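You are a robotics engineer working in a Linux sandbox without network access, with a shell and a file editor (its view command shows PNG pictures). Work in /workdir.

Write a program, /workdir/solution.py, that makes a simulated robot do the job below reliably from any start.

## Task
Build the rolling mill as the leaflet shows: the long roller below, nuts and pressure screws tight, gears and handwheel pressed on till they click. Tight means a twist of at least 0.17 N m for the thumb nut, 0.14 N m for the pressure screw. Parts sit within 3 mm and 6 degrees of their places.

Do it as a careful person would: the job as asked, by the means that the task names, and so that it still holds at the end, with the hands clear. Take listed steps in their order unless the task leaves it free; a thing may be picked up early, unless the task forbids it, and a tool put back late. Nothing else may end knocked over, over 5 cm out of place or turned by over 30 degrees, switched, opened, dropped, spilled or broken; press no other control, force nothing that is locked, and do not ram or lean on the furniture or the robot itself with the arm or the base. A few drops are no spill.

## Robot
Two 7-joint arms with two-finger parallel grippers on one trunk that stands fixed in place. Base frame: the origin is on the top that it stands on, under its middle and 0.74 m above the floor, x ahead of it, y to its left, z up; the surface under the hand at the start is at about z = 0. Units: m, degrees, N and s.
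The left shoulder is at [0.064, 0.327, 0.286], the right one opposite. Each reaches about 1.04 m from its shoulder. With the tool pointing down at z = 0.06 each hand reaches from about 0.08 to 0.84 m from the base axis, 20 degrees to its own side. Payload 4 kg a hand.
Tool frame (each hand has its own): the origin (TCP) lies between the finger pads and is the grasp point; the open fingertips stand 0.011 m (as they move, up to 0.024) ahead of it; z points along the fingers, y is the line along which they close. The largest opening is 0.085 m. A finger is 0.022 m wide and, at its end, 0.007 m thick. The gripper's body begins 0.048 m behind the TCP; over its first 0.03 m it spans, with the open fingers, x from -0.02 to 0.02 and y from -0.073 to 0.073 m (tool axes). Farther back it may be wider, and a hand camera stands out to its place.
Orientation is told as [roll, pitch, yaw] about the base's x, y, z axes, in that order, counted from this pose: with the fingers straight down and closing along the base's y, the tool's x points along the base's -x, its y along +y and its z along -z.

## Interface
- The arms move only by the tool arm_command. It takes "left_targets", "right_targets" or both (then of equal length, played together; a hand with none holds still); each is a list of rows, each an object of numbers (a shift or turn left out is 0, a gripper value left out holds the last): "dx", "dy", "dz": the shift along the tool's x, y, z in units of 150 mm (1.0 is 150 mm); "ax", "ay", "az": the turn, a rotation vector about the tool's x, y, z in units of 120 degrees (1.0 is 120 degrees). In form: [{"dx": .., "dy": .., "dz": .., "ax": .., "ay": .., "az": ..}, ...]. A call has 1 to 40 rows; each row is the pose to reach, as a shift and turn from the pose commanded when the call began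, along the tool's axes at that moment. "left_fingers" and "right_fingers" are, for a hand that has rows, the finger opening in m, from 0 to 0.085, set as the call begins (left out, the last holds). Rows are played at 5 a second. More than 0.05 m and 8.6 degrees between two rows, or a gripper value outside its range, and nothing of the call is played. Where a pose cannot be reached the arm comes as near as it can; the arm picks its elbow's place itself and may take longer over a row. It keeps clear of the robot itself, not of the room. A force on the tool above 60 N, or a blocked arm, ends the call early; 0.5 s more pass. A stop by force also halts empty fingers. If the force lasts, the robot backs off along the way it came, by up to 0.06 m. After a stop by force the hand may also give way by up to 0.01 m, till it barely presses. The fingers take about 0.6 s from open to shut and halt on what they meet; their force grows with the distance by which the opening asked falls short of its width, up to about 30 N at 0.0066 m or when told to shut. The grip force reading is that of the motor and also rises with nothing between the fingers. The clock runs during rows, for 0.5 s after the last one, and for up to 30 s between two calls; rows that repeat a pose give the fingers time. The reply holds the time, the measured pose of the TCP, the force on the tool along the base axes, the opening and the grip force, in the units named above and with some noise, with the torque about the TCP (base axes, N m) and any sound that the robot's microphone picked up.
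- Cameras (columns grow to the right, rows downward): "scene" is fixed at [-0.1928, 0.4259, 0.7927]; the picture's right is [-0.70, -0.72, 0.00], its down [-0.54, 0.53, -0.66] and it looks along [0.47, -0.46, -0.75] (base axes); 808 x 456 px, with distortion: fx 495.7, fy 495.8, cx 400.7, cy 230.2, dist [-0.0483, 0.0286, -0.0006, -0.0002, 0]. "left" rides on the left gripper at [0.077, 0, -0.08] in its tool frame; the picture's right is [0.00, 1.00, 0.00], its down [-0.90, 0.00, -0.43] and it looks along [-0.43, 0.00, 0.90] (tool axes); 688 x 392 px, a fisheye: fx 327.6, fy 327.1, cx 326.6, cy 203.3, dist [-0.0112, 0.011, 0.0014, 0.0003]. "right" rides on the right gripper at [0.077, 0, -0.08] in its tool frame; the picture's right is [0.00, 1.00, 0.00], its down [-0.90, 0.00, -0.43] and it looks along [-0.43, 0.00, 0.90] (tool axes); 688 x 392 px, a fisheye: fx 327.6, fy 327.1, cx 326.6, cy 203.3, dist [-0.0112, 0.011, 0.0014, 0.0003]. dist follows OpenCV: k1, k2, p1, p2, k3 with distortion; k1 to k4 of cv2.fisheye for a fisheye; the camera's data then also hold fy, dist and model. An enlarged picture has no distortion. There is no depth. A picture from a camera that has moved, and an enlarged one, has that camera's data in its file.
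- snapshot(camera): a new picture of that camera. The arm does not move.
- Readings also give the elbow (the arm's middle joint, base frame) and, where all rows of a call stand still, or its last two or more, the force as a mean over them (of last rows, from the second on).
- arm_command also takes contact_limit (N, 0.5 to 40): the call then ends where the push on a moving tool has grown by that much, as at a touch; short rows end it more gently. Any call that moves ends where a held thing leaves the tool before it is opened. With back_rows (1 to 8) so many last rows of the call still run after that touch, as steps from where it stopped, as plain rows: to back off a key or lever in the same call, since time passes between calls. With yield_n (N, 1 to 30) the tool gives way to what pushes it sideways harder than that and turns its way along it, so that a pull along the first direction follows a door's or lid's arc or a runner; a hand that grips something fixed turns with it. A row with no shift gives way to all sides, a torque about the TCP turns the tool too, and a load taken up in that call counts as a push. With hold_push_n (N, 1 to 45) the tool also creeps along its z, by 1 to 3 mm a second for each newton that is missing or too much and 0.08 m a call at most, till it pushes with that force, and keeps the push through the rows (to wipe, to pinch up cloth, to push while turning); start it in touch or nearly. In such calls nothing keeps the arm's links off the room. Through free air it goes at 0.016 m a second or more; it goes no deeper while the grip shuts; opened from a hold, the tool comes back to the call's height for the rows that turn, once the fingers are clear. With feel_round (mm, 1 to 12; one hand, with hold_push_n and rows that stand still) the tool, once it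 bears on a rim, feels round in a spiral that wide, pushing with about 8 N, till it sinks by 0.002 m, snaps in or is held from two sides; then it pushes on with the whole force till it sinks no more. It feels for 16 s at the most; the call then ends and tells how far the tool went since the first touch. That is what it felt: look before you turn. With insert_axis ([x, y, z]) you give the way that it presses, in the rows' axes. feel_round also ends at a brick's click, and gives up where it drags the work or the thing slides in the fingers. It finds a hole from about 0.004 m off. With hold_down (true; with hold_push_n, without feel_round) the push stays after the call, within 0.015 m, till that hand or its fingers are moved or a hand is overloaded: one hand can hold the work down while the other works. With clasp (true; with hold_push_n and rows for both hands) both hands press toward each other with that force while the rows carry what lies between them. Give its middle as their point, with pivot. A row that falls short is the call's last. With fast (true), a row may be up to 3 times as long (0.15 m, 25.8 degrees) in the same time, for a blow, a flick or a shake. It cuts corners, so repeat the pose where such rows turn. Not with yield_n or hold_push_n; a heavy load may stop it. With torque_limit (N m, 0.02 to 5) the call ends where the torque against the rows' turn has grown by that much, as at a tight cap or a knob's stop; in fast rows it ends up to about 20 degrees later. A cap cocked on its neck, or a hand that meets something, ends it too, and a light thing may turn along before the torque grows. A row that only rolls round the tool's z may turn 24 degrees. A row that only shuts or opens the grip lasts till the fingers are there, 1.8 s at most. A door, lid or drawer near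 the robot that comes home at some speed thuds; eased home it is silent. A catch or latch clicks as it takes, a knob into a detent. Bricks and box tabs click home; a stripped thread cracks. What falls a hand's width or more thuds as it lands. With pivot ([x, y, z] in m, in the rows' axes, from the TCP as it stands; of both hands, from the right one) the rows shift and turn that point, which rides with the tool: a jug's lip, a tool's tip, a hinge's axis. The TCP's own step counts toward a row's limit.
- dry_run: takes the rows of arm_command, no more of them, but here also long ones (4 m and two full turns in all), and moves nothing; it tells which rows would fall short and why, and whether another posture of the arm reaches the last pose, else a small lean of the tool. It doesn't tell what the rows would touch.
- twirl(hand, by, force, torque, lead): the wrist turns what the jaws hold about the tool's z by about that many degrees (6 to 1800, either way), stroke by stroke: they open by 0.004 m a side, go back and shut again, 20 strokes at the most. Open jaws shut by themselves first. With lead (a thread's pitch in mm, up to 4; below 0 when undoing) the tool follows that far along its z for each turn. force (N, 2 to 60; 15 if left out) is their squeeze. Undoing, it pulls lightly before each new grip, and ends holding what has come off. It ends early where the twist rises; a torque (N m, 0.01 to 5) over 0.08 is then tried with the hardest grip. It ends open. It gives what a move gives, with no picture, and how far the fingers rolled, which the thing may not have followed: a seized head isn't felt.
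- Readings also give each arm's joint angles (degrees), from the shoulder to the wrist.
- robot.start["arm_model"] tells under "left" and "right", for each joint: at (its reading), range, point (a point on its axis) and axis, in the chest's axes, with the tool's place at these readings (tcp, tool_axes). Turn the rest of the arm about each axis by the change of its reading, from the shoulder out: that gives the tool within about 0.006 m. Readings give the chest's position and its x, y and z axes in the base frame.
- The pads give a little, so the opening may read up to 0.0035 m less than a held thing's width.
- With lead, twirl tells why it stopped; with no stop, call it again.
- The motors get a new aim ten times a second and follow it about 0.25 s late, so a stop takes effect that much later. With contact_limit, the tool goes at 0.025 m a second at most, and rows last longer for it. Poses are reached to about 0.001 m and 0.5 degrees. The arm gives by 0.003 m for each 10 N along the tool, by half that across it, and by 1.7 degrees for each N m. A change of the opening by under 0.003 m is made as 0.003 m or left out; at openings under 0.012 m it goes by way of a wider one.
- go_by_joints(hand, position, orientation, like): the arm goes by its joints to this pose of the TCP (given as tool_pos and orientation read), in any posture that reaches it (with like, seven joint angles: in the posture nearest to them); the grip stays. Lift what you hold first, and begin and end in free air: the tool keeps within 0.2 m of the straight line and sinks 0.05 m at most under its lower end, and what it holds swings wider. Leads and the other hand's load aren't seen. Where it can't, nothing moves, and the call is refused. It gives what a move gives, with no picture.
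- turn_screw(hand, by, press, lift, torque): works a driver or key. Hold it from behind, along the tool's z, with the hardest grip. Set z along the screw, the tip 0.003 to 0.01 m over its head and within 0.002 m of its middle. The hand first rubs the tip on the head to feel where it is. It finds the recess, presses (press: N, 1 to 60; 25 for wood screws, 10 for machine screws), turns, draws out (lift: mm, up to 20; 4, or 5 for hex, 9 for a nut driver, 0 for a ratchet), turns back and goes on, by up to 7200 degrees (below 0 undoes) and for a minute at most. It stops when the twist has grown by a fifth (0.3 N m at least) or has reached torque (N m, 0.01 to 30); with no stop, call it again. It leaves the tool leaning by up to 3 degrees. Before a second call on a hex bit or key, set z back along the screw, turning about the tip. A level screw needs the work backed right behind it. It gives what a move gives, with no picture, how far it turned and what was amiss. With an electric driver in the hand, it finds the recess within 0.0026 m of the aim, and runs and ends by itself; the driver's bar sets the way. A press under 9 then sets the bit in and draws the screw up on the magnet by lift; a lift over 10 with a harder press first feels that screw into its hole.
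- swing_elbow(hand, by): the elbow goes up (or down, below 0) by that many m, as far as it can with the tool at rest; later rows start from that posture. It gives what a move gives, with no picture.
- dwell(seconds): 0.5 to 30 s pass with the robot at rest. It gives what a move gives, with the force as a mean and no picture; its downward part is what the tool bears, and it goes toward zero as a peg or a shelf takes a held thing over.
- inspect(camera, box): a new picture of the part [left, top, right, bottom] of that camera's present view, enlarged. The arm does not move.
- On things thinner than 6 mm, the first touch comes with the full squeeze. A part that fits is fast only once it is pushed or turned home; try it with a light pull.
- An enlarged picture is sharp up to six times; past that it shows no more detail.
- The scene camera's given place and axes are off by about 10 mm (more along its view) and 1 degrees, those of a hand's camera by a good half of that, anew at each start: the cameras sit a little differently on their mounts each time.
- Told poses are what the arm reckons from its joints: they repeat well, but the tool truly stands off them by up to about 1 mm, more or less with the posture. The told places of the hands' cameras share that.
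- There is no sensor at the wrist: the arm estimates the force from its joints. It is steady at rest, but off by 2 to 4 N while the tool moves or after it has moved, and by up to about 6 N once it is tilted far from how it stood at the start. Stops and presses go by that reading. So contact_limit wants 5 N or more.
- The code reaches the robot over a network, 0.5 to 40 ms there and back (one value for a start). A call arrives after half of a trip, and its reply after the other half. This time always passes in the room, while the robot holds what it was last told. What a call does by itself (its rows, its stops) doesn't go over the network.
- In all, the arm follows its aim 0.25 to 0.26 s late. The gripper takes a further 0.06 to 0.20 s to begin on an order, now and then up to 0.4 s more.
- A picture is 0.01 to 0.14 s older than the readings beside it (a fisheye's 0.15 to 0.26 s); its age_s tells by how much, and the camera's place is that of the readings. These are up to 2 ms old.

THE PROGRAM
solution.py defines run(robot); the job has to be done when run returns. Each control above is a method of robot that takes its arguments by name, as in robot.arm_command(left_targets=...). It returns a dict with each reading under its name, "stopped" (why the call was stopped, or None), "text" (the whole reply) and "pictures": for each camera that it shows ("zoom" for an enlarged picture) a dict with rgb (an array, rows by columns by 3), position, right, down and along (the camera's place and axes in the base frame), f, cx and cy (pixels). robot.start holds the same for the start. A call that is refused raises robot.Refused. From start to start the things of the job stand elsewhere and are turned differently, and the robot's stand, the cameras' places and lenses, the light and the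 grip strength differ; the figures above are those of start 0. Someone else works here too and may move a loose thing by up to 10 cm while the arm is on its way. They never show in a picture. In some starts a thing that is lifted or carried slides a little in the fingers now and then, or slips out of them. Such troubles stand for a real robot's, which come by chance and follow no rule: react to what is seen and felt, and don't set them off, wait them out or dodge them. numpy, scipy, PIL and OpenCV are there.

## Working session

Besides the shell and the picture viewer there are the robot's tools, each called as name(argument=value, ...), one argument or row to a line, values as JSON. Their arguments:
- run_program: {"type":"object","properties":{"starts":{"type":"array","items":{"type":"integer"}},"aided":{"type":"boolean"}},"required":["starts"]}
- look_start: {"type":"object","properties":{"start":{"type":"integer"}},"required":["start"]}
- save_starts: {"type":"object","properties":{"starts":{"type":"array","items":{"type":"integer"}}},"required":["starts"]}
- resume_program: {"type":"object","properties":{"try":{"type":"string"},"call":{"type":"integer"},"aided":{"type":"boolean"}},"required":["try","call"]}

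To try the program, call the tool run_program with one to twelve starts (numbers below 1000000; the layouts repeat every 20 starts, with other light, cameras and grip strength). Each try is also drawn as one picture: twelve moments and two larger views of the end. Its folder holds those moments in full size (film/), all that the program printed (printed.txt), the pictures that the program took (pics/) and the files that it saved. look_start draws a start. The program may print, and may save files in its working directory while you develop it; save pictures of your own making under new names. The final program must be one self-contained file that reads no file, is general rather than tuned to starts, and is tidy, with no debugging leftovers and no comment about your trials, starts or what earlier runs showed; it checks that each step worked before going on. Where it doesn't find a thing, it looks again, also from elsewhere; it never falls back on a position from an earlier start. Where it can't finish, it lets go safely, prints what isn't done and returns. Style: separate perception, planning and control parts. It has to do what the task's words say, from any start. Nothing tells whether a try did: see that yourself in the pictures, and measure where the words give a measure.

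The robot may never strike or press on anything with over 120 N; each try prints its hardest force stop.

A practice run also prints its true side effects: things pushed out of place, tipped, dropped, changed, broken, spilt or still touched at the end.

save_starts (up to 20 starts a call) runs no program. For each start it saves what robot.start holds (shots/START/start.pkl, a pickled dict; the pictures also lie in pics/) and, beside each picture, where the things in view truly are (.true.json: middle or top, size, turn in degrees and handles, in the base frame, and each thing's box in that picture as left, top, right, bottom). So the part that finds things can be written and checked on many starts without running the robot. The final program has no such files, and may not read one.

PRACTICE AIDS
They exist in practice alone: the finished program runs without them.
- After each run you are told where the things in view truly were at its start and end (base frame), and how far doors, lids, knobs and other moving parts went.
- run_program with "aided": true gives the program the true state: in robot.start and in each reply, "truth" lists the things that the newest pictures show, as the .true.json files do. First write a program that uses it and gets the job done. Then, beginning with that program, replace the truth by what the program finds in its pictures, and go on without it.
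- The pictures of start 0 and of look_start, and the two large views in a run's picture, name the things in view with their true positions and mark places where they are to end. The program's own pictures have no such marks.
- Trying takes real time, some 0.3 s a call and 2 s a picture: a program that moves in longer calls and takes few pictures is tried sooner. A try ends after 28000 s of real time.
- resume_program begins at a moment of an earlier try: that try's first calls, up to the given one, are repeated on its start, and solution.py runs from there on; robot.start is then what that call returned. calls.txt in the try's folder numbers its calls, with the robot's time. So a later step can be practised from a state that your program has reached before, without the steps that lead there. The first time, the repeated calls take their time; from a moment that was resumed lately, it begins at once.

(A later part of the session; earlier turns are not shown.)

```bash
cd /workdir; cat src/b_models.py
```

```text
@dataclass(eq=False)
class Body:
    """A shape somewhere on the bench; kind tells which part of the mill it is, if any."""
    shape: Shape
    pose: np.ndarray
    kind: "Kind" = None

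    @property
    def place(self):
        return self.pose[:3, 3]

    def distance(self, points):
        return self.shape.distance(apply(inverse(self.pose), points))

    def hides(self, points, eye):
        back = inverse(self.pose)
        return self.shape.hides(apply(back, points), apply(back, eye))

    def at(self, pose):
        return Body(self.shape, pose, self.kind)


def distances(points, bodies, enough):
    """How far each point is from the nearest of the bodies, or enough if that is less."""
    least, reach = np.full(len(points), float(enough)), max(enough, 0)
    middle = (points.min(axis=0) + points.max(axis=0)) / 2
    spread = np.linalg.norm(np.ptp(points, axis=0)) / 2
    for body in bodies:
        if np.linalg.norm(body.place - middle) < spread + body.shape.radius + reach:
            local = apply(inverse(body.pose), points)
            near = np.all((local > body.shape.low - reach) & (local < body.shape.high + reach), axis=1)
            if near.any():
                least[near] = np.minimum(least[near], body.shape.distance(local[near]))
    return least


def clearance(points, bodies, enough):
    return distances(points, bodies, enough).min()


# ======================================================================================
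# Models: the shapes of the kit and of the gripper, and what the leaflet asks for
# ======================================================================================
# The bench's axes have their origin on the table under the middle of the mill's frame;
# x points towards the leaflet and the shafts point along -y.

BOTH = (-1, 1)
BOARD_TOP = 12.0
HOUSING_Y = 41.72
STUD_X = 23.05
SILL_TOP = 45.55
POST_TOP = 109.4
STUD_TOP = 131.8
SHORT_HALF, TALL_HALF = 6.93, 15.25
LOWER_AXIS = SILL_TOP + 2 * SHORT_HALF
UPPER_AXIS = LOWER_AXIS + 2 * TALL_HALF
BRIDGE_THICKNESS, BOSS_TOP = 10.14, 13.28
JOURNAL_END, SHORT_END, LONG_END = 54.2, 66.8, 82.8
GEAR_HALF, HUB_HALF = 5.5, 7.0
ALONG_SHAFT = turn(X, 90)
UPSIDE_DOWN = STRAIGHT_DOWN = turn(Y, 180)
WIDE_OPEN = 85.0
CAMERA_PLACE = np.array([77.0, 0, -81])
CLEAR_SIGHT = np.array([-0.225, 0, 0.974])
PARKED_ANGLES = np.array([0, 0, 0, 85, 0, 30, 0])


def centred(x, y, zs):
    return Box((-x, x), (-y, y), zs)


def frame_shape():
    solids = [centred(63.15, 64.1, (BOARD_TOP, 15)), centred(53.75, 54.36, (BOARD_TOP, 26))]
    for side in BOTH:
        ys = side * HOUSING_Y + np.array([-7.62, 7.62])
        solids.append(Box((-13.58, 13.58), ys, (26, SILL_TOP)))
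        for end in BOTH:
            top = STUD_TOP - 1.5 if end * side < 0 else 116
            solids += [Box((end * 13.58, end * 32.25), ys, (26, POST_TOP)),
                       Rod((POST_TOP, top), 3, at=(end * STUD_X, side * HOUSING_Y))]
    return Shape(solids, step=2.5)


def block_shape(half, grooved_faces):
    flanges = [Box((-16.8, 16.8), (side * 8.47, side * 11.4), (-half, half)) for side in BOTH]
    grooves = [Rod((-11.41, 11.41), 7.15, at=(0, face * (half + 0.1)), axis=1) for face in grooved_faces]
    lips = [((end * 7.15, -11.4, face * half), (end * 7.15, 11.4, face * half))
            for end in BOTH for face in grooved_faces]
    return Shape([centred(13, 11.4, (-half, half))] + flanges, grooves, lips, step=1.2)


def roller_shape(shaft_end):
    return Shape([Rod((-29.3, 29.3), 15), Rod((-53.2, -29.3), 6.93), Rod((29.3, JOURNAL_END), 6.93),
                  Rod((JOURNAL_END, shaft_end), 4.9)], step=2)


def bridge_shape():
    solids, hollows = [centred(14.76, HOUSING_Y - 9.84, (0, BRIDGE_THICKNESS))], []
    for y in (-HOUSING_Y, HOUSING_Y):
        solids += [Box((-32.7, 32.7), (y - 9.84, y + 9.84), (0, BRIDGE_THICKNESS)),
                   Rod((BRIDGE_THICKNESS, BOSS_TOP), 9, at=(0, y))]
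        hollows += [Rod((-0.01, BOSS_TOP + 0.01), 5.25, at=(0, y))]
        hollows += [Rod((-0.01, BRIDGE_THICKNESS + 0.01), 3.47, at=(end * STUD_X, y)) for end in BOTH]
    return Shape(solids, hollows)


def nut_shape():
    return Shape([Rod((0, 5), 6.7), Rod((5, 15), 12.1, 11.65)], [Rod((-0.01, 15.01), 3.2)], step=1.2)


def screw_shape():
    return Shape([Rod((15.1, 28), 14.7), Rod((-10.8, 15.1), 7), Rod((-26, -10.8), 3.93),
                  Rod((-28, -26), 2, 3.93)], step=1.2)


def gear_shape():
    return Shape([Rod((-GEAR_HALF, GEAR_HALF), 15.3)], [Rod((-5.51, 5.51), 5.2)], step=1.2)


def wheel_shape():
    dishes = [Rod((face * 2, face * 6.01)[::face], 28) for face in BOTH]
    rim = [Rod((-6, -4.4), 35.9, 37.5), Rod((-4.4, 4.4), 37.5), Rod((4.4, 6), 37.5, 35.9)]
    return Shape(rim, dishes + [Rod((-6.01, 6.01), 6.25)], step=2)


def fingertip(opening):
    """How far ahead of the tool's origin the fingers end."""
    return np.sqrt(57.15 ** 2 - (opening / 2 - 5.5) ** 2) - 32.8


@lru_cache(maxsize=None)
def gripper_parts(opening):
    """The fingers, the knuckles and the rest of the hand, in the tool's axes."""
    half, tip = opening / 2, fingertip(opening)
    fingers, knuckles = [], [centred(12, 42, (-100, -48))]
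    for side in BOTH:
        fingers += [Box((-11, 11), (side * half, side * (half + 7)), (tip - 37.5, tip)),
                    Box((-6.5, 6.5), (side * (half + 7), side * (half + 13.5)), (tip - 45, tip - 6.5))]
        knuckles += [Box((-13.5, 13.5), (side * (half + 1), side * (half + 20)), (tip - 58, tip - 37.5)),
                     Box((-13.5, 13.5), (side * (half + 1), side * (half + 32)), (tip - 58, tip - 44)),
                     Box((-19.5, 19.5), (side * 8, side * max(65, half + 32)), (-100, tip - 58))]
    rest = [Rod((-310, -100), 40), Box((-56, -30), (-16, 16), (-121, -83)),
            Box((62, 100), (-16, 16), (-117, -82)), Box((30, 83), (-16, 16), (-133, -105)),
            Box((35, 83), (-46, 46), (-172, -133))]
    return Shape(fingers), Shape(knuckles), Shape(rest)


@lru_cache(maxsize=None)
def gripper_skins(opening):
    return [part.skin(step) for part, step in zip(gripper_parts(opening), (2.8, 5, 11))]


@dataclass(frozen=True, eq=False)
class Pinch:
    """A family of grips: the jaws close along across, on both sides of the middle."""
    across: np.ndarray
    width: float
    bites: tuple
    middle: tuple = (0, 0, 0)
    sidesteps: tuple = (0,)
    cost: float = 0.0


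@dataclass(frozen=True, eq=False)
class Kind:
    """A sort of part. Its flips and, if round, all turns about z leave it looking the same."""
    name: str
    shape: Shape
    pinches: tuple
    rests: tuple
    flips: tuple = ()
    is_round: bool = False
    warm: bool = None

    @cached_property
    def symmetries(self):
        spins = [turn(Z, angle) for angle in range(0, 360, 15 if self.is_round else 360)]
        return np.array([flip @ spin for flip in (np.eye(4), *self.flips) for spin in spins])

    def at(self, pose):
        return Body(self.shape, pose, self)

    def spun_upright(self, pose):
        """The same pose; a round part is counted so that its x points as far up as it can."""
        return pose @ turn(Z, np.degrees(np.arctan2(pose[2, 1], pose[2, 0]))) if self.is_round else pose

    def nearest_alike(self, pose, model):
        """Of the poses that look the same as the given one, that which is nearest to the model."""
        poses = [pose @ flip for flip in (np.eye(4), *self.flips)]
        if self.is_round:
            poses = [pose_of((turn_onto(model[:3, 2], p[:3, 2]) @ model)[:3, :3], p[:3, 3]) for p in poses]
        return min(poses, key=lambda p: gap_between(p, model)[1])


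HALF_TURN = turn(Z, 180)
ALL_FACES = (Z, X, Y, -Z)
ROLLER_PINCHES = (Pinch(Y, 30, (12, 8)),)
GEAR_PINCHES = (Pinch(Y, 30, (6, 3.5), sidesteps=(-8.5, -6, 6, 8.5)),)
SHORT_BLOCK = Kind("short bearing block", block_shape(SHORT_HALF, (1,)),
                   (Pinch(Y, 22.8, (5, 2.5, 0)), Pinch(X, 33.6, (5, 0, -3), cost=3),
                    Pinch(Z, 13.9, (8, 3), cost=3)), ALL_FACES, (HALF_TURN,))
TALL_BLOCK = Kind("tall bearing block", block_shape(TALL_HALF, BOTH),
                  (Pinch(Y, 22.8, (6, -2.5, -5)), Pinch(X, 33.6, (6, 2, -2), cost=3),
                   Pinch(Z, 30.5, (6, 2, -2), cost=3)), (Z, X, Y), (HALF_TURN, turn(X, 180), UPSIDE_DOWN))
LONG_ROLLER = Kind("long roller", roller_shape(LONG_END), ROLLER_PINCHES, (X,), is_round=True)
SHORT_ROLLER = Kind("short roller", roller_shape(SHORT_END), ROLLER_PINCHES, (X,), is_round=True)
BRIDGE = Kind("top bridge", bridge_shape(), (Pinch(X, 29.5, (5, 3.5), (0, 0, 5)),),
              (Z, -Z, X), (HALF_TURN,))
NUT = Kind("thumb nut", nut_shape(), (Pinch(Y, 24.4, (4, 2), (0, 0, 10), (-6, 0, 6)),), (Z, X, -Z), is_round=True)
SCREW = Kind("pressure screw", screw_shape(), (Pinch(Y, 30, (7, 4), (0, 0, 21.5)),),
             (unit(np.array([0.966, 0, 0.259])), -Z), is_round=True)
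BRASS_GEAR = Kind("brass gear", gear_shape(), GEAR_PINCHES, (Z,), (UPSIDE_DOWN,), True, warm=True)
BLACK_GEAR = Kind("black gear", gear_shape(), GEAR_PINCHES, (Z,), (UPSIDE_DOWN,), True, warm=False)
WHEEL = Kind("handwheel", wheel_shape(), (Pinch(Y, 75, (10, 5, 2)),), (Z,), (UPSIDE_DOWN,), True)

FRAME = Body(frame_shape(), np.eye(4))
BOARD = Body(Shape([Box((-135, 113), (-328, 329), (0, BOARD_TOP))], step=6), np.eye(4))
TABLE = Body(Shape([Box((-360, 400), (-570, 600), (-40, 0))]), np.eye(4))
CUPS = [Body(Shape([Rod((0, 17.8), 12)], [Rod((0, 17.81), 4.4)]), shift(-108.3, y, BOARD_TOP))
        for y in (27.7, -33.1)]


def kit_fixtures():
    """What is fixed to the board besides the frame: cups, pins, cradles, bars and holders."""
    cradle = Shape([Box((end * 15.5, end * 19.3), (side * 19.1, side * 24.7), (0, 15.7))
                    for end in BOTH for side in BOTH])
    pin = Shape([Rod((0, 8), 2.3)])
    bars = Shape([Box((-28, 28), (side * 32, side * 38), (0, 8)) for side in BOTH])
    gear_holder = Shape([centred(16.4, 9.9, (0, 7.5))], [centred(14.1, 6.3, (0, 7.51))])
    wheel_holder = Shape([centred(33, 11.5, (0, 13.3))], [centred(29, 7.6, (0, 13.31))])
    layout = [(cradle, 55, 220), (cradle, 75, -200.4), (pin, -108, 84.6), (pin, -108, -90), (bars, -2, -200.3),
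              (gear_holder, -80, -176), (gear_holder, -80, -231), (wheel_holder, -80, -292)]
    return CUPS + [Body(shape, shift(x, y, BOARD_TOP)) for shape, x, y in layout]


def parts_in_holders():
    """The large parts, as they would lie in the kit's holders."""
    return [LONG_ROLLER.at(shift(55, 220, 27) @ ALONG_SHAFT), SHORT_ROLLER.at(shift(75, -200.4, 27) @ ALONG_SHAFT),
            BRIDGE.at(shift(-2, -200.3, 20)), BRASS_GEAR.at(shift(-80, -176, 27) @ ALONG_SHAFT),
            BLACK_GEAR.at(shift(-80, -231, 27) @ ALONG_SHAFT), WHEEL.at(shift(-80, -292, 49.5) @ ALONG_SHAFT)]


@dataclass(frozen=True, eq=False)
class Seat:
    """A place for a part. The part comes from the side that way points to. Counted from the
    seat, it is free of all around it at clear, meets its guide at entry, and may be let go at
    any of the drops. It is fastened by a twist of the given torque, or pressed on till it clicks."""
    name: str
    kind: Kind
    pose: np.ndarray
    clear: float
    entry: float = 0.0
    drops: tuple = (0,)
    way: tuple = (0, 0, 1)
    torque: float = 0.0
    lead: float = 0.0
    clicks: bool = False

    def out(self, pose, distance):
        return moved(pose, distance * np.array(self.way))


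def leaflet_steps():
    """The seats of each step, in the leaflet's order."""
    def blocks(name, kind, centre, attitude, drops):
        bottom = centre - kind.shape.high[2]
        return [Seat(name, kind, shift(0, side * HOUSING_Y, centre) @ attitude, STUD_TOP + 10 - bottom,
                     POST_TOP - bottom, drops) for side in BOTH]

    def roller(name, kind, axis):
        return [Seat(name, kind, shift(z=axis) @ ALONG_SHAFT, STUD_TOP + 25 - axis, 15, (0.5,))]

    def on_shaft(name, kind, axis, centre, shaft_end, half):
        entry = shaft_end + half - centre
        return [Seat(name, kind, shift(0, -centre, axis) @ ALONG_SHAFT, entry + 14, entry, way=(0, -1, 0), clicks=True)]

    bridge_top = POST_TOP + BRIDGE_THICKNESS
    return [blocks("lower bearing block", SHORT_BLOCK, LOWER_AXIS - SHORT_HALF, np.eye(4), (0.5, 5, 10, 15, 20, 25)),
            roller("long roller", LONG_ROLLER, LOWER_AXIS),
            blocks("middle bearing block", TALL_BLOCK, LOWER_AXIS + TALL_HALF, np.eye(4), (0.5, 3, 6)),
            roller("short roller", SHORT_ROLLER, UPPER_AXIS),
            blocks("upper bearing block", SHORT_BLOCK, UPPER_AXIS + SHORT_HALF, UPSIDE_DOWN, (8, 9.5)),
            [Seat("top bridge", BRIDGE, shift(z=POST_TOP), STUD_TOP + 12 - POST_TOP, STUD_TOP - POST_TOP, (0.5,))],
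            [Seat("thumb nut", NUT, shift(-side * STUD_X, side * HOUSING_Y, bridge_top), STUD_TOP + 14 - bridge_top,
                  STUD_TOP - bridge_top, torque=0.17, lead=1.0) for side in BOTH],
            [Seat("pressure screw", SCREW, shift(0, side * HOUSING_Y, UPPER_AXIS + 2 * SHORT_HALF + 28), 45, 18.9,
                  torque=0.14, lead=1.25) for side in BOTH],
            on_shaft("brass gear", BRASS_GEAR, LOWER_AXIS, JOURNAL_END + GEAR_HALF, LONG_END, GEAR_HALF)
            + on_shaft("black gear", BLACK_GEAR, UPPER_AXIS, JOURNAL_END + GEAR_HALF, SHORT_END, GEAR_HALF),
            on_shaft("handwheel", WHEEL, LOWER_AXIS, JOURNAL_END + 2 * GEAR_HALF + HUB_HALF, LONG_END, HUB_HALF)]


STEPS = leaflet_steps()


def room_bodies():
    """The space that is left to the leaflet behind the board and to the wall on the right."""
    leaflet = Body(Shape([Box((0, 200), (-290, 290), (0, 370))]), shift(122, 0, 0) @ turn(Y, 26))
    wall = Body(Shape([Box((-600, 600), (-700, -580), (0, 1200))]), np.eye(4))
    return [leaflet, wall]


ROOM = room_bodies()


def trunk_shape(side):
    """The robot as the arm on that side finds it, with the other arm parked."""
    return Shape([Rod((0, 70), 52), Box((-80, 75), (-32, 32), (70, 115)), Rod((115, 1000), 25),
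                  Rod((0, 340), 52, at=(60, side * 330)), Rod((0, 750), 65, at=(60, -side * 330))])


class Arm:
    """The kinematics of one arm that holds its elbow up. Calibration finds its base on the
    bench, its joints' offsets, and the mount: the true camera in the told camera's axes."""

    def __init__(self, start, side):
        model = start["arm_model"][side]
        points, axes = 1000 * np.array(model["point"] + [model["tcp"]]), np.array(model["axis"], float)
        for k in reversed(range(7)):
            back = shift(*points[k]) @ turn(axes[k], -model["at"][k]) @ shift(*-points[k])
            points[k + 1:], axes[k + 1:] = apply(back, points[k + 1:]), axes[k + 1:] @ back[:3, :3].T
        points += 1000 * np.array(start["chest position"])
        self.signs = np.sign(axes[:, 1] + axes[:, 2])
        self.shoulder = np.r_[points[0, :2], points[1, 2]]
        self.upper, self.fore, self.last = np.diff(points[[1, 3, 5, 7], 2])
        self.side = np.sign(self.shoulder[1])
        self.trunk = trunk_shape(self.side)
        self.base, self.mount, self.offsets = np.eye(4), np.eye(4), np.zeros(7)

    def angles(self, tools):
        """The joints' angles for tool poses on the bench, all counted about +z or +y."""
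        tools = inverse(self.base) @ np.asarray(tools)
        x, y, z = (tools[:, :3, 3] - self.last * tools[:, :3, 2] - self.shoulder).T
        cosine = (x * x + y * y + z * z - self.upper ** 2 - self.fore ** 2) / (2 * self.upper * self.fore)
        heading, bend = np.arctan2(y, x), np.arccos(np.clip(cosine, -1, 1))
        lean = np.arctan2(np.hypot(x, y), z) - np.arctan2(self.fore * np.sin(bend), self.upper + self.fore * cosine)
        forearms = Rotation.from_euler("ZY", np.c_[heading, lean + bend]).inv().as_matrix()
        wrist = forearms @ tools[:, :3, :3] @ HALF_TURN[:3, :3]
        roll, spin = np.arctan2(wrist[:, 1, 2], wrist[:, 0, 2]), np.arctan2(wrist[:, 2, 1], -wrist[:, 2, 0])
        nod = np.arccos(np.clip(wrist[:, 2, 2], -1, 1))
        return np.degrees(np.c_[heading, lean, np.zeros_like(lean), bend, roll, nod, spin])

    def links(self, angles):
        """The tool's pose at these angles, and points on the arm's middle line."""
        upper = self.base @ shift(*self.shoulder) @ turn(Z, angles[0]) @ turn(Y, angles[1])
        elbow = upper @ shift(z=self.upper) @ turn(Z, angles[2]) @ turn(Y, angles[3])
        wrist = elbow @ shift(z=self.fore) @ turn(Z, angles[4]) @ turn(Y, angles[5]) @ turn(Z, angles[6])
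        spine = np.vstack([apply(upper, self.upper / 2 * Z), np.linspace(elbow[:3, 3], wrist[:3, 3], 5)])
        return wrist @ shift(z=self.last) @ HALF_TURN, spine

    def told_axes(self, told_tool):
        """What turns told poses into poses on the bench while the tool stands like this."""
        angles = self.angles([self.base @ told_tool])[0]
        return self.links(angles + self.offsets)[0] @ inverse(self.links(angles)[0]) @ self.base

    def strain(self, tools):
        """How awkward each pose is for the arm; infinite where it is out of reach."""
        heading, lean, _, bend, roll, nod, spin = np.abs(self.angles(tools)).T
        crossing = -self.side * apply(inverse(self.base), np.asarray(tools)[:, :3, 3])[:, 1]
        excess = np.array([(heading - 110) / 40, (lean - 100) / 15, (bend - 122) / 16, (35 - bend) / 20,
                           (roll - 80) / 70, (28 - nod) / 18, (nod - 100) / 12, (spin - 135) / 32,
                           (crossing - 100) / 220])
        return np.where(excess.max(axis=0) < 1, 3 * np.sum(np.maximum(excess, 0) ** 2, axis=0), np.inf)

    def between(self, start, end):
        """The poses that the tool passes as the joints turn evenly from one pose to the other."""
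        first, last = self.angles([start, end])
        count = int(max(gap_between(start, end)[0] / 12, np.abs(last - first).max() / 7)) + 2
        return [self.links(angles)[0] for angles in np.linspace(first, last, count)[1:]]

    def parked(self):
        """A pose high up and out of the other arm's way."""
        return self.links(PARKED_ANGLES)[0]

    def surroundings(self):
        return [Body(self.trunk, self.base), TABLE] + ROOM
```

```bash
cd /workdir; cat src/c_perception.py
```

```text
# ======================================================================================
# Perception: fitting known shapes to the edges in a picture
# ======================================================================================

EDGE_BINS = 8


def camera_pose(picture):
    axes = np.transpose([picture[name] for name in ("right", "down", "along")])
    return pose_of(Rotation.from_matrix(axes).as_matrix(), 1000 * np.asarray(picture["position"]))


class View:
    """An enlarged picture from a hand's camera."""

    def __init__(self, picture, arm, told_tool, opening):
        self.picture, self.told_tool, self.opening = picture, told_tool, opening
        self.rgb, self.focal, self.centre = picture["rgb"], picture["f"], np.array([picture["cx"], picture["cy"]])
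        told_axes = arm.told_axes(told_tool)
        self.pose, self.tool = told_axes @ camera_pose(picture) @ arm.mount, told_axes @ told_tool
        self.eye, self.blurred = self.pose[:3, 3], {}

    def anew(self, arm):
        """The same picture, placed by the arm's present calibration."""
        return View(self.picture, arm, self.told_tool, self.opening)

    def project(self, points):
        local = apply(inverse(self.pose), points)
        return local[..., :2] / np.maximum(local[..., 2:], 1) * self.focal + self.centre

    def shows(self, points, others=()):
        """Which points lie in the picture with neither the gripper nor the others before them."""
        pixels = self.project(points)
        seen = np.all((pixels > 4) & (pixels < np.array(self.rgb.shape[1::-1]) - 5), axis=1)
        for body in [Body(part, self.tool) for part in gripper_parts(round(self.opening))[:2]] + list(others):
            seen[seen] = ~body.hides(points[seen], self.eye)
        return seen

    def middle_at(self, height):
        """The point at that height which the picture has in its middle."""
        sight = self.pose[:3, :3] @ np.r_[(np.array(self.rgb.shape[1::-1]) / 2 - self.centre) / self.focal, 1]
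        return self.eye + sight * (height - self.eye[2]) / sight[2]

    def pixel_size(self, point):
        return np.linalg.norm(point - self.eye) / self.focal

    def shades(self, points, blur):
        """The logarithm of the colour at a grid of points, blurred over so many millimetres."""
        sigma = 2 ** (round(2 * np.log2(max(blur / self.pixel_size(points.mean(axis=(0, 1))), 0.7))) / 2)
        if sigma not in self.blurred:
            self.blurred[sigma] = cv2.GaussianBlur(np.log(self.rgb.astype(np.float32) + 25), (0, 0), sigma)
        pixels = self.project(points).astype(np.float32)
        return cv2.remap(self.blurred[sigma], pixels, None, cv2.INTER_LINEAR, borderMode=cv2.BORDER_REPLICATE)

    def facing(self, point):
        """The plane through the point that stands square to the line of sight."""
        return pose_of((turn_onto(self.pose[:3, 2], point - self.eye) @ self.pose)[:3, :3], point)


class Outline:
    """The edges of a body that a view should show, as samples in the body's own axes."""

    def __init__(self, view, body, others):
        points, directions = body.shape.edges_seen_from(apply(inverse(body.pose), view.eye))
        seen = view.shows(apply(body.pose, points), others)
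        self.view, self.points, self.directions = view, points[seen], directions[seen]
        self.share = seen.mean() if len(seen) else 0.0

    def placed(self, pose):
        return apply(pose, self.points), self.directions @ pose[:3, :3].T

    def match(self, pose, reach):
        """For each sample: its place, a direction across it, how far off that way the picture
        has an edge, and how clear that edge is."""
        points, directions = self.placed(pose)
        across = unit(np.cross(points - self.view.eye, directions))
        step = max(0.15, reach / 7, 1.2 * self.view.pixel_size(pose[:3, 3]))
        count = int(np.ceil(reach / step))
        offsets = step * np.arange(-count - 2, count + 3)
        grid = points[:, None] + offsets[:, None] * across[:, None]
        profile = sum(self.view.shades(grid + along * directions[:, None], 0.8 * step)
                      for along in (-0.6, -0.3, 0, 0.3, 0.6)) / 5
        slope = np.linalg.norm(profile[:, 2:] - profile[:, :-2], axis=2)
        before, here, after = slope[:, :-2], slope[:, 1:-1], slope[:, 2:]
        peaks = np.minimum(here, 0.4) * (here >= before) * (here > after) * np.exp(-(offsets[2:-2] / reach) ** 2)
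        best = np.arange(len(points)), peaks.argmax(axis=1)
        bend = np.minimum(before[best] - 2 * here[best] + after[best], -1e-6)
        found = offsets[2:-2][best[1]] + step * np.clip((before[best] - after[best]) / (2 * bend), -0.5, 0.5)
        return points, across, found, np.clip((here[best] - 0.04) / 0.12, 0, 1) * (peaks[best] > 0)


def outlines(views, body, others):
    return [outline for outline in (Outline(view, body, others) for view in views) if len(outline.points) > 5]


def leverage(points, across, frame):
    """How far each point moves across its edge for a small shift and turn of the frame."""
    moments = np.radians(np.cross(points - frame[:3, 3], across))
    return np.hstack([across @ frame[:3, :3], moments @ frame[:3, :3]])


def robust_step(levers, found, clarity, so_far, slack, reach):
    """The step that best explains the offsets found, given how far each unknown may stray."""
    step, prior = np.zeros(len(slack)), 1 / np.asarray(slack, float) ** 2
    for width in (1.0, 0.6, 0.4, 0.3, 0.3):
        weights = 4 * clarity / (1 + ((found - levers @ step) / (width * reach)) ** 2) ** 2
        step = np.linalg.solve((levers.T * weights) @ levers + np.diag(prior),
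                               (levers.T * weights) @ found - prior * so_far)
    return step


def fit_body(body, views, others, slack, reaches, axes=np.eye(3)):
    """The body, moved so that its edges fall on those in the views. The slack tells how far it
    may be off along and about the given axes; the reaches narrow the search step by step."""
    frame, total, fitted, seen = pose_of(axes, body.place), np.zeros(6), body, None
    for reach in reaches:
        if seen is None or max(gap_between(seen, fitted.pose)) > 3:
            seen, edges = fitted.pose, outlines(views, fitted, others)
        if not edges:
            break
        matches = [edge.match(fitted.pose, reach) for edge in edges]
        points, across, found, clarity = map(np.concatenate, zip(*matches))
        total += robust_step(leverage(points, across, pose_of(axes, fitted.place)), found, clarity, total, slack, reach)
        fitted = body.at(frame @ twist(total) @ inverse(frame) @ body.pose)
    return fitted


def agreement(body, views, others):
    """The share of the body's edges in sight that the views bear out, from 0 to 1."""
    scores = []
    for edge in outlines(views, body, others):
        tolerance = max(0.4, 1.2 * edge.view.pixel_size(body.place))
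        _, _, found, clarity = edge.match(body.pose, 2.5 * tolerance)
        scores.append(clarity * np.exp(-(found / tolerance) ** 2 / 2))
    return np.concatenate(scores).mean() if scores else 0.0


def plane_grid(plane, cell, half):
    ticks = cell * np.arange(-half, half + 1)
    return apply(plane, np.stack([*np.meshgrid(ticks, ticks), np.zeros((len(ticks), len(ticks)))], axis=-1))


class EdgeMap:
    """How clearly a view shows edges of each direction, on a grid in some plane."""

    def __init__(self, view, plane, cell, half):
        self.view, self.plane, self.cell, self.half = view, plane, cell, half
        shades = view.shades(plane_grid(plane, cell, half), cell / 2)
        right, down = cv2.Sobel(shades, -1, 1, 0) / 4, cv2.Sobel(shades, -1, 0, 1) / 4
        layers = []
        for angle in np.arange(EDGE_BINS) * np.pi / EDGE_BINS:
            sine, cosine = np.float32(np.sin(angle)), np.float32(np.cos(angle))
            across = np.linalg.norm(down * cosine - right * sine, axis=2)
            along = np.linalg.norm(right * cosine + down * sine, axis=2)
            beside = [cv2.warpAffine(across, np.array([[1, 0, -side * sine], [0, 1, side * cosine]]), across.shape)
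                      for side in BOTH]
            crests = np.clip((across - 1.2 * along - 0.02) / 0.1, 0, 1) * (across >= np.maximum(*beside))
            near, crowded = (cv2.GaussianBlur(crests, (0, 0), sigma) for sigma in (1, 3))
            layers.append(np.minimum(2.5 * near, 1) / (1 + 4 * np.maximum(crowded - 0.13, 0)))
        self.layers = (255 * np.array(layers)).astype(np.uint8)

    def patterns(self, points, directions):
        """Edge samples as the eye casts them on the grid: (direction's bin, row, column)."""
        back = inverse(self.plane)
        eye = apply(back, self.view.eye)
        here, there = (eye[:2] + (p[..., :2] - eye[:2]) * eye[2] / (eye[2] - p[..., 2:])
                       for p in (apply(back, points), apply(back, points + 0.1 * directions)))
        bins = np.round(np.arctan2(*np.moveaxis(there - here, -1, 0)[::-1]) / np.pi * EDGE_BINS) % EDGE_BINS
        return np.concatenate([bins[..., None], np.round(here[..., ::-1] / self.cell)], axis=-1).astype(int)

    def scores(self, points, directions, span):
        """How well each row of samples matches, for all shifts by up to span cells."""
        patterns = self.patterns(points, directions)
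        margin = max(0, np.abs(patterns[..., 1:]).max() + span - self.half)
        layers = np.pad(self.layers, ((0, 0), (margin, margin), (margin, margin)))
        windows = np.lib.stride_tricks.sliding_window_view(layers, (2 * span + 1,) * 2, axis=(1, 2))
        bins, rows, columns = (patterns + np.array([0, 1, 1]) * (self.half + margin - span)).T
        sums = np.zeros((len(patterns), 2 * span + 1, 2 * span + 1), np.int32)
        for sample in zip(bins, rows, columns):
            sums += windows[sample]
        return sums.astype(np.float32) / (255 * len(bins))

    def best(self, scores):
        """For each table of scores the highest, and the shift at which it has that."""
        span, flat = scores.shape[1] // 2, scores.reshape(len(scores), -1)
        rows, columns = np.divmod(flat.argmax(axis=1), 2 * span + 1)
        return flat.max(axis=1), self.cell * np.c_[columns - span, rows - span] @ self.plane[:3, :2].T


def rough_shift(view, body, others, reach, cell=1.0):
    """The shift square to the line of sight that lays the body best on the view's edges."""
    edges = Outline(view, body, others)
    if len(edges.points) < 10:
        return np.zeros(3)
    points, directions = edges.placed(body.pose)
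    middle = points.mean(axis=0)
    half = int((np.linalg.norm(points - middle, axis=1).max() + reach) / cell) + 2
    edge_map = EdgeMap(view, view.facing(middle), cell, half)
    return edge_map.best(edge_map.scores(points[None], directions[None], int(reach / cell)))[1][0]


def find_bench(view):
    """The bench's pose in the view's present axes, from the outlines of board and frame, and
    how well they match."""
    middle = view.middle_at(BOARD_TOP)
    edge_map = EdgeMap(view, shift(*middle), 4.0, 170)
    samples = np.concatenate([BOARD.shape.creases, FRAME.shape.creases])
    samples = samples[np.abs(samples[:, 0, 2] - BOARD_TOP - 1.5) < 1.6]
    poses = [shift(*middle[:2]) @ turn(Z, yaw) for yaw in np.arange(-30, 31, 1.5)]
    points = np.array([apply(pose, samples[:, 0]) for pose in poses])
    directions = np.array([samples[:, 1] @ pose[:3, :3].T for pose in poses])
    scores, shifts = edge_map.best(edge_map.scores(points, directions, 55))
    best = scores.argmax()
    return moved(poses[best], shifts[best]), scores[best]


def calibrate(arm, views):
    """Fits the arm's base, mount and offsets to views of the mill's frame from all sides;
    gives the number of views that bear the result out."""
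    base, middle = arm.base, POST_TOP / 2 * Z
    slack = np.array([20, 20, 1, 0.1, 0.1, 2, 6, 6, 10, 0.8, 0.8, 0.8] + [0.15] * 5)
    cameras = [camera_pose(view.picture) for view in views]

    def adopt(values):
        arm.base, arm.mount, arm.offsets = twist(values) @ base, twist(values[6:]), np.r_[0, values[12:], 0]

    def misses(values, sightings):
        adopt(values)
        errors = [values / slack]
        for view, camera, frame_in_camera, trust in sightings:
            frame = arm.told_axes(view.told_tool) @ camera @ arm.mount @ frame_in_camera
            errors += [trust * (apply(frame, middle) - middle) @ view.pose[:3, :3] / (0.2, 0.2, 0.5),
                       trust * rotation_vector(frame[:3, :3]) / (0.4, 0.4, 0.08)]
        return np.concatenate(errors)

    values = np.zeros(len(slack))
    for reach in (28, 6):
        sightings = []
        for view, camera in zip((view.anew(arm) for view in views), cameras):
            frame = FRAME.at(shift(*rough_shift(view, FRAME, [], reach)))
            frame = fit_body(frame, [view], [], (6, 6, 10, 0.7, 0.7, 1.5), (4, 3, 2, 1.5, 1, 0.7))
            sightings.append((view, camera, inverse(view.pose) @ frame.pose, agreement(frame, [view], []) > 0.5))
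        values = least_squares(misses, values, args=(sightings,), loss="soft_l1", x_scale=slack, max_nfev=12).x
        adopt(values)
    return sum(agreement(FRAME, [view.anew(arm)], []) > 0.45 for view in views)
```

```bash
cd /workdir; cat src/d_recognition.py src/e_planning.py
```

```text
# ======================================================================================
# Perception: finding and following the loose parts
# ======================================================================================

TABLE_GRID = plane_grid(np.eye(4), 3.0, 200)
PATTERN_SAMPLES = 48
CHANCE_AGREEMENT = 0.4
LIKELY, CONFIRMED, RECOGNISED, SURE = 0.35, 0.42, 0.5, 0.66


def all_directions(count):
    heights, angles = spaced(-1, 1, 2 / count), np.arange(count) * np.pi * (3 - np.sqrt(5))
    return np.c_[np.sqrt(1 - heights ** 2)[:, None] * np.c_[np.cos(angles), np.sin(angles)], heights]


class Catalogue:
    """All the ways in which a part can lie, and the edges that it shows to each side."""

    def __init__(self, kind):
        self.kind, shape = kind, kind.shape
        self.middle = (shape.low + shape.high) / 2
        self.cell = max(1.2, np.linalg.norm(shape.corners - self.middle, axis=1).max() / 16)
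        self.sides, faces = all_directions(300), []
        for side in self.sides:
            samples = np.array(shape.edges_seen_from(self.middle + 300 * side))
            faces.append(samples[:, np.linspace(0, samples.shape[1] - 1, PATTERN_SAMPLES).astype(int)])
        self.points, self.directions = np.swapaxes(faces, 0, 1)
        self.rotations = np.array([(turn(Z, yaw) @ turn_onto(up, Z))[:3, :3]
                                   for up in self.ups() for yaw in range(0, 360, 10)])
        self.heights = np.max(self.rotations[:, 2] @ (self.middle - shape.corners).T, axis=1)

    def ups(self):
        """Directions, in the part's axes, that differ in what is on top."""
        if self.kind.is_round:
            ups = np.array([slanted(0, 180 - slope) for slope in range(0, 91 if self.kind.flips else 181, 12)])
        else:
            ups = all_directions(240)
            ups = ups[np.argmax(ups @ self.kind.symmetries[:, :3, :3] @ np.array([0.01, 1, 1]), axis=0) == 0]
        return np.vstack([self.kind.rests, ups])

    def guesses(self, spot, views, count):
        """The likeliest such parts near the spot, each with its score."""
        places = np.c_[np.tile(spot[:2], (len(self.heights), 1)), ground_under(spot) + self.heights]
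        lifts, totals = np.arange(-12, 19, 2.5 * self.cell), 0
        for view in views:
            edge_map = EdgeMap(view, shift(*spot), self.cell, 46)
            sides = np.argmax((view.eye - spot) @ self.rotations @ self.sides.T, axis=1)
            points, directions = (samples[sides] @ self.rotations.transpose(0, 2, 1)
                                  for samples in (self.points - self.middle, self.directions))
            scores = edge_map.scores(points + places[:, None], directions, 17)
            parallax = np.round(lifts[:, None] * (view.eye - spot)[1::-1] / (view.eye - spot)[2] / self.cell)
            corners = np.clip(4 - parallax, 0, 8).astype(int)
            totals = totals + np.concatenate([scores[:, r:r + 27, c:c + 27] for r, c in corners])
        scores, shifts = edge_map.best(totals / len(views))
        found = []
        for k in np.argsort(-scores)[:150]:
            lift, attitude = divmod(k, len(places))
            place = places[attitude] + shifts[k] + lifts[lift] * Z
            pose = pose_of(self.rotations[attitude], place) @ shift(*-self.middle)
            gaps = [gap_between(self.kind.nearest_alike(pose, other.pose), other.pose) for _, other in found]
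            if all(distance > 5 * self.cell or angle > 25 for distance, angle in gaps):
                found.append((scores[k], self.kind.at(pose)))
            if len(found) == count:
                break
        return found


catalogue = lru_cache(maxsize=None)(Catalogue)


def views_of(body, views, others, count=4):
    """The views that show most of the body, and largest."""
    skin = apply(body.pose, body.shape.skin(8))
    near = [view for view in views if view.shows(skin).mean() > 0.6]
    shares = [view.shows(skin[skin[:, 2] >= np.median(skin[:, 2])], others).mean() for view in near]
    order = sorted(zip(near, shares), key=lambda pair: pair[0].pixel_size(body.place) / (pair[1] + 0.01))
    return [view for view, share in order if share > 0.5][:count]


def refined(body, views, others, reach=3.0):
    """The body fitted to the views; one view alone can hardly tell its distance."""
    sights = np.array([unit(body.place - view.eye) for view in views])
    depth = 6 if np.min(sights @ sights.T) < 0.98 else 1
    return fit_body(body, views, others, (6, 6, depth, 12, 12, 12), reach * np.array([1, 0.8, 0.6, 0.45, 0.35, 0.3]),
                    views[0].facing(body.place)[:3, :3])


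def evidence(body, views, others):
    """How much speaks for the body: its length of edge that the views show beyond chance, less
    what it floats above or sinks into the others. Also gives the share of edges shown."""
    edges = outlines(views, body, others)
    share = agreement(body, views, others)
    length = body.shape.step * sum(len(edge.points) for edge in edges) / max(len(edges), 1)
    gap = clearance(apply(body.pose, body.shape.skin(2.5)), others + [TABLE], 10)
    return (share - CHANCE_AGREEMENT - 0.04 * max(abs(gap) - 1.5, 0)) * length, share


def is_warm(body, views):
    """Whether the body shows more red than blue, as brass does and black steel does not."""
    skin = apply(body.pose, body.shape.skin(3))
    colours = np.concatenate([view.shades(skin[None], 1.0)[0] for view in views])
    return np.median(colours[:, 0] - colours[:, 2]) > 0.3


def levelled(body):
    """The body set exactly into a resting attitude, if it is nearly in one."""
    pose = body.kind.spun_upright(body.pose)
    rests = np.concatenate([body.kind.symmetries[:, :3, :3] @ rest for rest in body.kind.rests])
    up = pose[:3, :3] @ rests[np.argmax(rests @ pose[2, :3])]
    if angle_between(up, Z) < 4:
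        middle = apply(pose, catalogue(body.kind).middle)
        pose = shift(*middle) @ turn_onto(up, Z) @ shift(*-middle) @ pose
    return body.at(pose)


def settled(body):
    """The body set right onto the board or the table, if it is nearly there."""
    body = levelled(body)
    skin = apply(body.pose, body.shape.skin(2.5))
    gap = np.min(skin[:, 2] - ground_under(skin))
    return body.at(moved(body.pose, -gap * Z)) if abs(gap) < 2.5 else body


def polished(body, views, others):
    """The best fit among the body and what it is easily taken for: itself turned over or shifted."""
    middle = shift(*catalogue(body.kind).middle)
    changes = ([np.eye(4)] + [middle @ turn(axis, 180) @ inverse(middle) for axis in (X, Y)]
               + [shift(*side * 2.5 * axis) for axis in (X, Y, Z) for side in BOTH])
    fits = [refined(body.at(body.pose @ change), views, others, 2.0) for change in changes]
    return max(fits, key=lambda fit: evidence(fit, views, others)[0])


def candidates_at(spot, views, kinds, others):
    """Parts of these kinds that may lie at the spot, each with its evidence and share of edges."""
    views = views_of(Body(Shape([Rod((0, 10), 20)]), shift(*spot)), views, others)
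    guesses = [guess for kind in kinds if views for guess in catalogue(kind).guesses(spot, views[:3], 3)]
    fits = [refined(body, views, others, 1.8 * catalogue(body.kind).cell) for score, body in guesses if score > LIKELY]
    judged = sorted(((*evidence(body, views, others), body) for body in fits), key=lambda candidate: -candidate[0])
    if judged and judged[0][1] > CONFIRMED:
        best = polished(judged[0][2], views, others)
        judged[0] = (*evidence(best, views, others), best)
    return [(worth, share, body) for worth, share, body in judged
            if share > RECOGNISED and worth > 0 and body.kind.warm in (None, is_warm(body, views))]


def silhouettes(view, bodies):
    """A mask of the picture's parts that the bodies may cover."""
    mask = np.zeros(view.rgb.shape[:2], np.uint8)
    for body in bodies:
        for solid in body.shape.solids:
            pixels = np.clip(view.project(apply(body.pose, solid.corners())), -2e4, 2e4)
            cv2.fillConvexPoly(mask, cv2.convexHull(pixels.astype(np.int32)), 1)
    return mask


def ground_under(points):
    on_board = BOARD.distance(points * (1, 1, 0) + BOARD_TOP / 2 * Z) < 0
    return np.where(on_board, BOARD_TOP, 0.0)


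def unexplained_edges(view, bodies):
    """How busy the view is with edges that none of the bodies accounts for, on a coarse grid
    over the table, and how much of each cell it shows."""
    middle = view.middle_at(20)
    half = int(min(0.75 * view.rgb.shape[0] * view.pixel_size(middle), 260))
    grid = plane_grid(shift(*middle), 1.0, half)
    shades = view.shades(grid, 0.6)
    slope = np.linalg.norm(np.dstack([cv2.Sobel(shades, -1, 1, 0), cv2.Sobel(shades, -1, 0, 1)]), axis=2) / 4
    gripper = [Body(part, view.tool) for part in gripper_parts(round(view.opening))[:2]]
    covered = silhouettes(view, [body for body in bodies if body is not BOARD] + gripper)
    for pixel in view.project(BOARD.shape.edges_seen_from(view.eye)[0]):
        cv2.circle(covered, np.clip(pixel, -1e4, 1e4).astype(int).tolist(), int(3.5 / view.pixel_size(middle)), 1, -1)
    covered = cv2.remap(covered, view.project(grid).astype(np.float32), None, cv2.INTER_NEAREST, borderValue=1)
    shown = np.float32(cv2.dilate(covered, np.ones((7, 7))) == 0)
    cells = np.float32(TABLE_GRID[..., :2] - middle[:2] + half)
    return [cv2.remap(cv2.GaussianBlur(layer, (0, 0), 10), cells, None, cv2.INTER_LINEAR)
            for layer in (np.clip((slope - 0.08) / 0.2, 0, 1) * shown, shown)]


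def unexplained_spots(views, bodies):
    """Places where something lies besides the bodies, the plainest first."""
    busy, shown = np.sum([unexplained_edges(view, bodies) for view in views], axis=0)
    busy = busy / (shown + 0.5) * (TABLE.distance(TABLE_GRID - 15 * Z) < -14)
    peaks = (busy >= cv2.dilate(busy, np.ones((7, 7)))) & (busy > 0.04)
    spots = TABLE_GRID[peaks][np.argsort(-busy[peaks])]
    return spots + (ground_under(spots) + 12)[:, None] * Z


def find_parts(views, missing, known, hidden_by):
    """The parts of the missing kinds, counted, that best explain what the known bodies don't."""
    def chosen():
        parts = []
        for _, share, body in sorted(candidates, key=lambda candidate: -candidate[0]):
            others = [part for part, _ in parts]
            is_wanted = sum(part.kind is body.kind for part in others) < missing[body.kind]
            if is_wanted and clearance(apply(body.pose, body.shape.core), others, 0) >= 0:
                parts.append((body, share))
        return parts

    candidates = []
    for spot in unexplained_spots(views, known + hidden_by)[:30]:
        sure = [body for body, share in chosen() if share > SURE]
        kinds = list(missing - Counter(body.kind for body in sure))
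        if kinds and clearance(spot[None], sure, 5) >= 5:
            candidates += candidates_at(spot, views, kinds, known + sure)
    return [body for body, _ in chosen()]


def followed(body, views, others):
    """The body as the views show it near where it was, or None if it has gone."""
    fit = polished(body, views, others)
    if agreement(fit, views, others) < CONFIRMED or gap_between(fit.pose, body.pose)[0] > 8:
        return None
    fit = fit_body(levelled(fit), views, others, (3, 3, 3, 0.01, 0.01, 3), (1.5, 1, 0.7, 0.5))
    return fit.at(body.kind.nearest_alike(fit.pose, body.pose))


def seen_in_hand(load, view, others):
    """The load, a body in the tool's axes, as the view shows it; it may have slid downwards."""
    body = load.at(view.tool @ load.pose)
    across = view.tool[:3, 1]
    level = unit(np.cross(across, Z))
    axes = np.c_[level, across, np.cross(level, across)]
    starts = [body.at(moved(body.pose, -drop * axes[:, 2])) for drop in (0, 2.5, 5)]
    fits = [fit_body(start, [view], others, (0.15, 1, 3, 0.5, 3, 0.5), (2.5, 2, 1.5, 1, 0.7, 0.5), axes)
            for start in starts]
    shares = [agreement(fit, [view], others) for fit in fits]
    best = np.argmax(shares - np.array([0, 0.03, 0.03]))
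    return load.at(inverse(view.tool) @ fits[best].pose), shares[best]


def mill_shift(view, others):
    """How the mill's frame, as this view shows it, stands off its reckoned place."""
    return fit_body(FRAME, [view], others, (1, 1, 0.1, 0.02, 0.02, 0.15), (1.5, 1, 0.7, 0.5)).pose


class Scene:
    """What is known to be on the bench."""

    def __init__(self):
        self.fixed, self.mounted, self.loose = [FRAME, BOARD] + kit_fixtures(), [], []

    def bodies(self, but=None):
        return [body for body in self.fixed + self.mounted + self.loose if body is not but]

    @property
    def missing(self):
        return Counter(seat.kind for step in STEPS for seat in step) - Counter(b.kind for b in self.bodies())

    def add(self, parts):
        self.loose += [settled(part) for part in parts]

    def update(self, views, hidden_by):
        """Follows the loose parts that the views show, and looks in them for those that are missing."""
        for body in list(self.loose):
            showing = views_of(body, views, self.bodies(but=body))
            if len(showing) > 1:
                self.loose.remove(body)
                self.add(filter(None, [followed(body, showing, self.bodies())]))
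        if self.missing:
            self.add(find_parts(views, self.missing, self.bodies(), hidden_by))


# ======================================================================================
# Planning: what the arms reach, and ways that touch nothing
# ======================================================================================

HUB = np.array([-20.0, 0, 0])
ROUTE_MARGIN = 14.0


def hand_clearance(arm, tool, opening, bodies, enough):
    """How near the gripper comes to the bodies, or the arm to its surroundings."""
    trunk, *around = arm.surroundings()
    least = enough
    for skin, margin in zip(gripper_skins(round(opening)), (0, 1, 4)):
        points = apply(tool, skin)
        least = clearance(points, bodies + around, least + margin) - margin
        least = clearance(points, [trunk], least + 12) - 12
        if least < 0:
            return least
    return clearance(arm.links(arm.angles([tool])[0])[1], [trunk] + around, least + 55) - 55


def route_options(arm, start, goal):
    """Lists of stops from the start to the goal, the lowest and most direct ones first."""
    def raised(tool, height):
        return moved(tool, max(0, height - tool[2, 3]) * Z)

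    heights = [height for height in (80, 110, 145, 180, 220, 260, 320, 400) if height > min(start[2, 3], goal[2, 3])]
    for by_hub, height in [(False, h) for h in [0] + heights] + [(True, h) for h in (220, 300, 380)]:
        up, over = raised(start, height), raised(goal, height)
        halfway = arm.links(arm.angles([up, over]).mean(axis=0))[0][:3, :3]
        middle = pose_of(halfway, HUB + height * Z if by_hub else (up[:3, 3] + over[:3, 3]) / 2)
        for stops in ([up, over, goal], [up, middle, over, goal])[by_hub:]:
            yield [b for a, b in zip([start] + stops, stops) if max(gap_between(a, b)) > 0.01]


def find_route(arm, start, goal, opening, bodies, load=None):
    """Stops that take the tool to the goal as low as there is room, or None. The load is a
    body in the tool's axes."""
    def room(tool, enough):
        least = hand_clearance(arm, tool, opening, bodies, enough)
        if load is None or least < 0:
            return least
        return clearance(apply(tool @ load.pose, load.shape.skin(4)), bodies + arm.surroundings(), least)

    def has_room(tool):
        wanted = min(ROUTE_MARGIN, *(there - 1.5 + 0.15 * gap_between(tool, end)[0] for end, there in ends))
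        return room(tool, max(wanted, 0) + 1) >= wanted

    def is_clear(a, b):
        tools = arm.between(a, b)
        strays = max(np.linalg.norm(np.cross(t[:3, 3] - a[:3, 3], unit(b[:3, 3] - a[:3, 3]))) for t in tools)
        sinks = min(a[2, 3], b[2, 3]) - min(tool[2, 3] for tool in tools)
        return strays < 170 and sinks < 40 and all(map(has_room, tools[3::4] + tools[1::4] + tools[::2]))

    ends = [(end, room(end, ROUTE_MARGIN + 1.5)) for end in (start, goal)]
    for stops in route_options(arm, start, goal):
        if np.isfinite(arm.strain([goal] + stops)).all() and all(map(is_clear, [start] + stops, stops)):
            return stops
    return None


def viewpoint(target, distance, sight, heading):
    """The tool's pose from which the camera sees the target past the fingers, along the sight."""
    rotation = (turn_onto(-Z, sight) @ turn(Z, heading) @ STRAIGHT_DOWN @ turn_onto(CLEAR_SIGHT, Z))[:3, :3]
    return pose_of(rotation, target - rotation @ (CAMERA_PLACE + distance * CLEAR_SIGHT))


def best_viewpoint(arm, start, target, distance, sight, bodies):
    """An easy, free pose near the start from which to see the target about along the sight, or None."""
    sights = [sight] + [apply(turn_onto(-Z, sight), slanted(heading, slant))
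                        for slant in (12, 25) for heading in range(0, 360, 60)]
    tools = np.array([viewpoint(target, distance, some, heading) for some in sights for heading in range(0, 360, 30)])
    strains = arm.strain(tools)
    costs = (np.where(strains < 2.5, strains, np.inf) + np.abs(arm.angles(tools) - arm.angles([start])).max(axis=1) / 90
             + np.array([angle_between(apply(tool, CLEAR_SIGHT) - tool[:3, 3], sight) for tool in tools]) / 5)
    for k in np.argsort(costs)[:np.isfinite(costs).sum()]:
        in_sight = not any(body.hides(target[None] + Z, apply(tools[k], CAMERA_PLACE))[0]
                           for body in arm.surroundings())
        if in_sight and hand_clearance(arm, tools[k], WIDE_OPEN, bodies, ROUTE_MARGIN) >= ROUTE_MARGIN:
            return tools[k]
    return None
```

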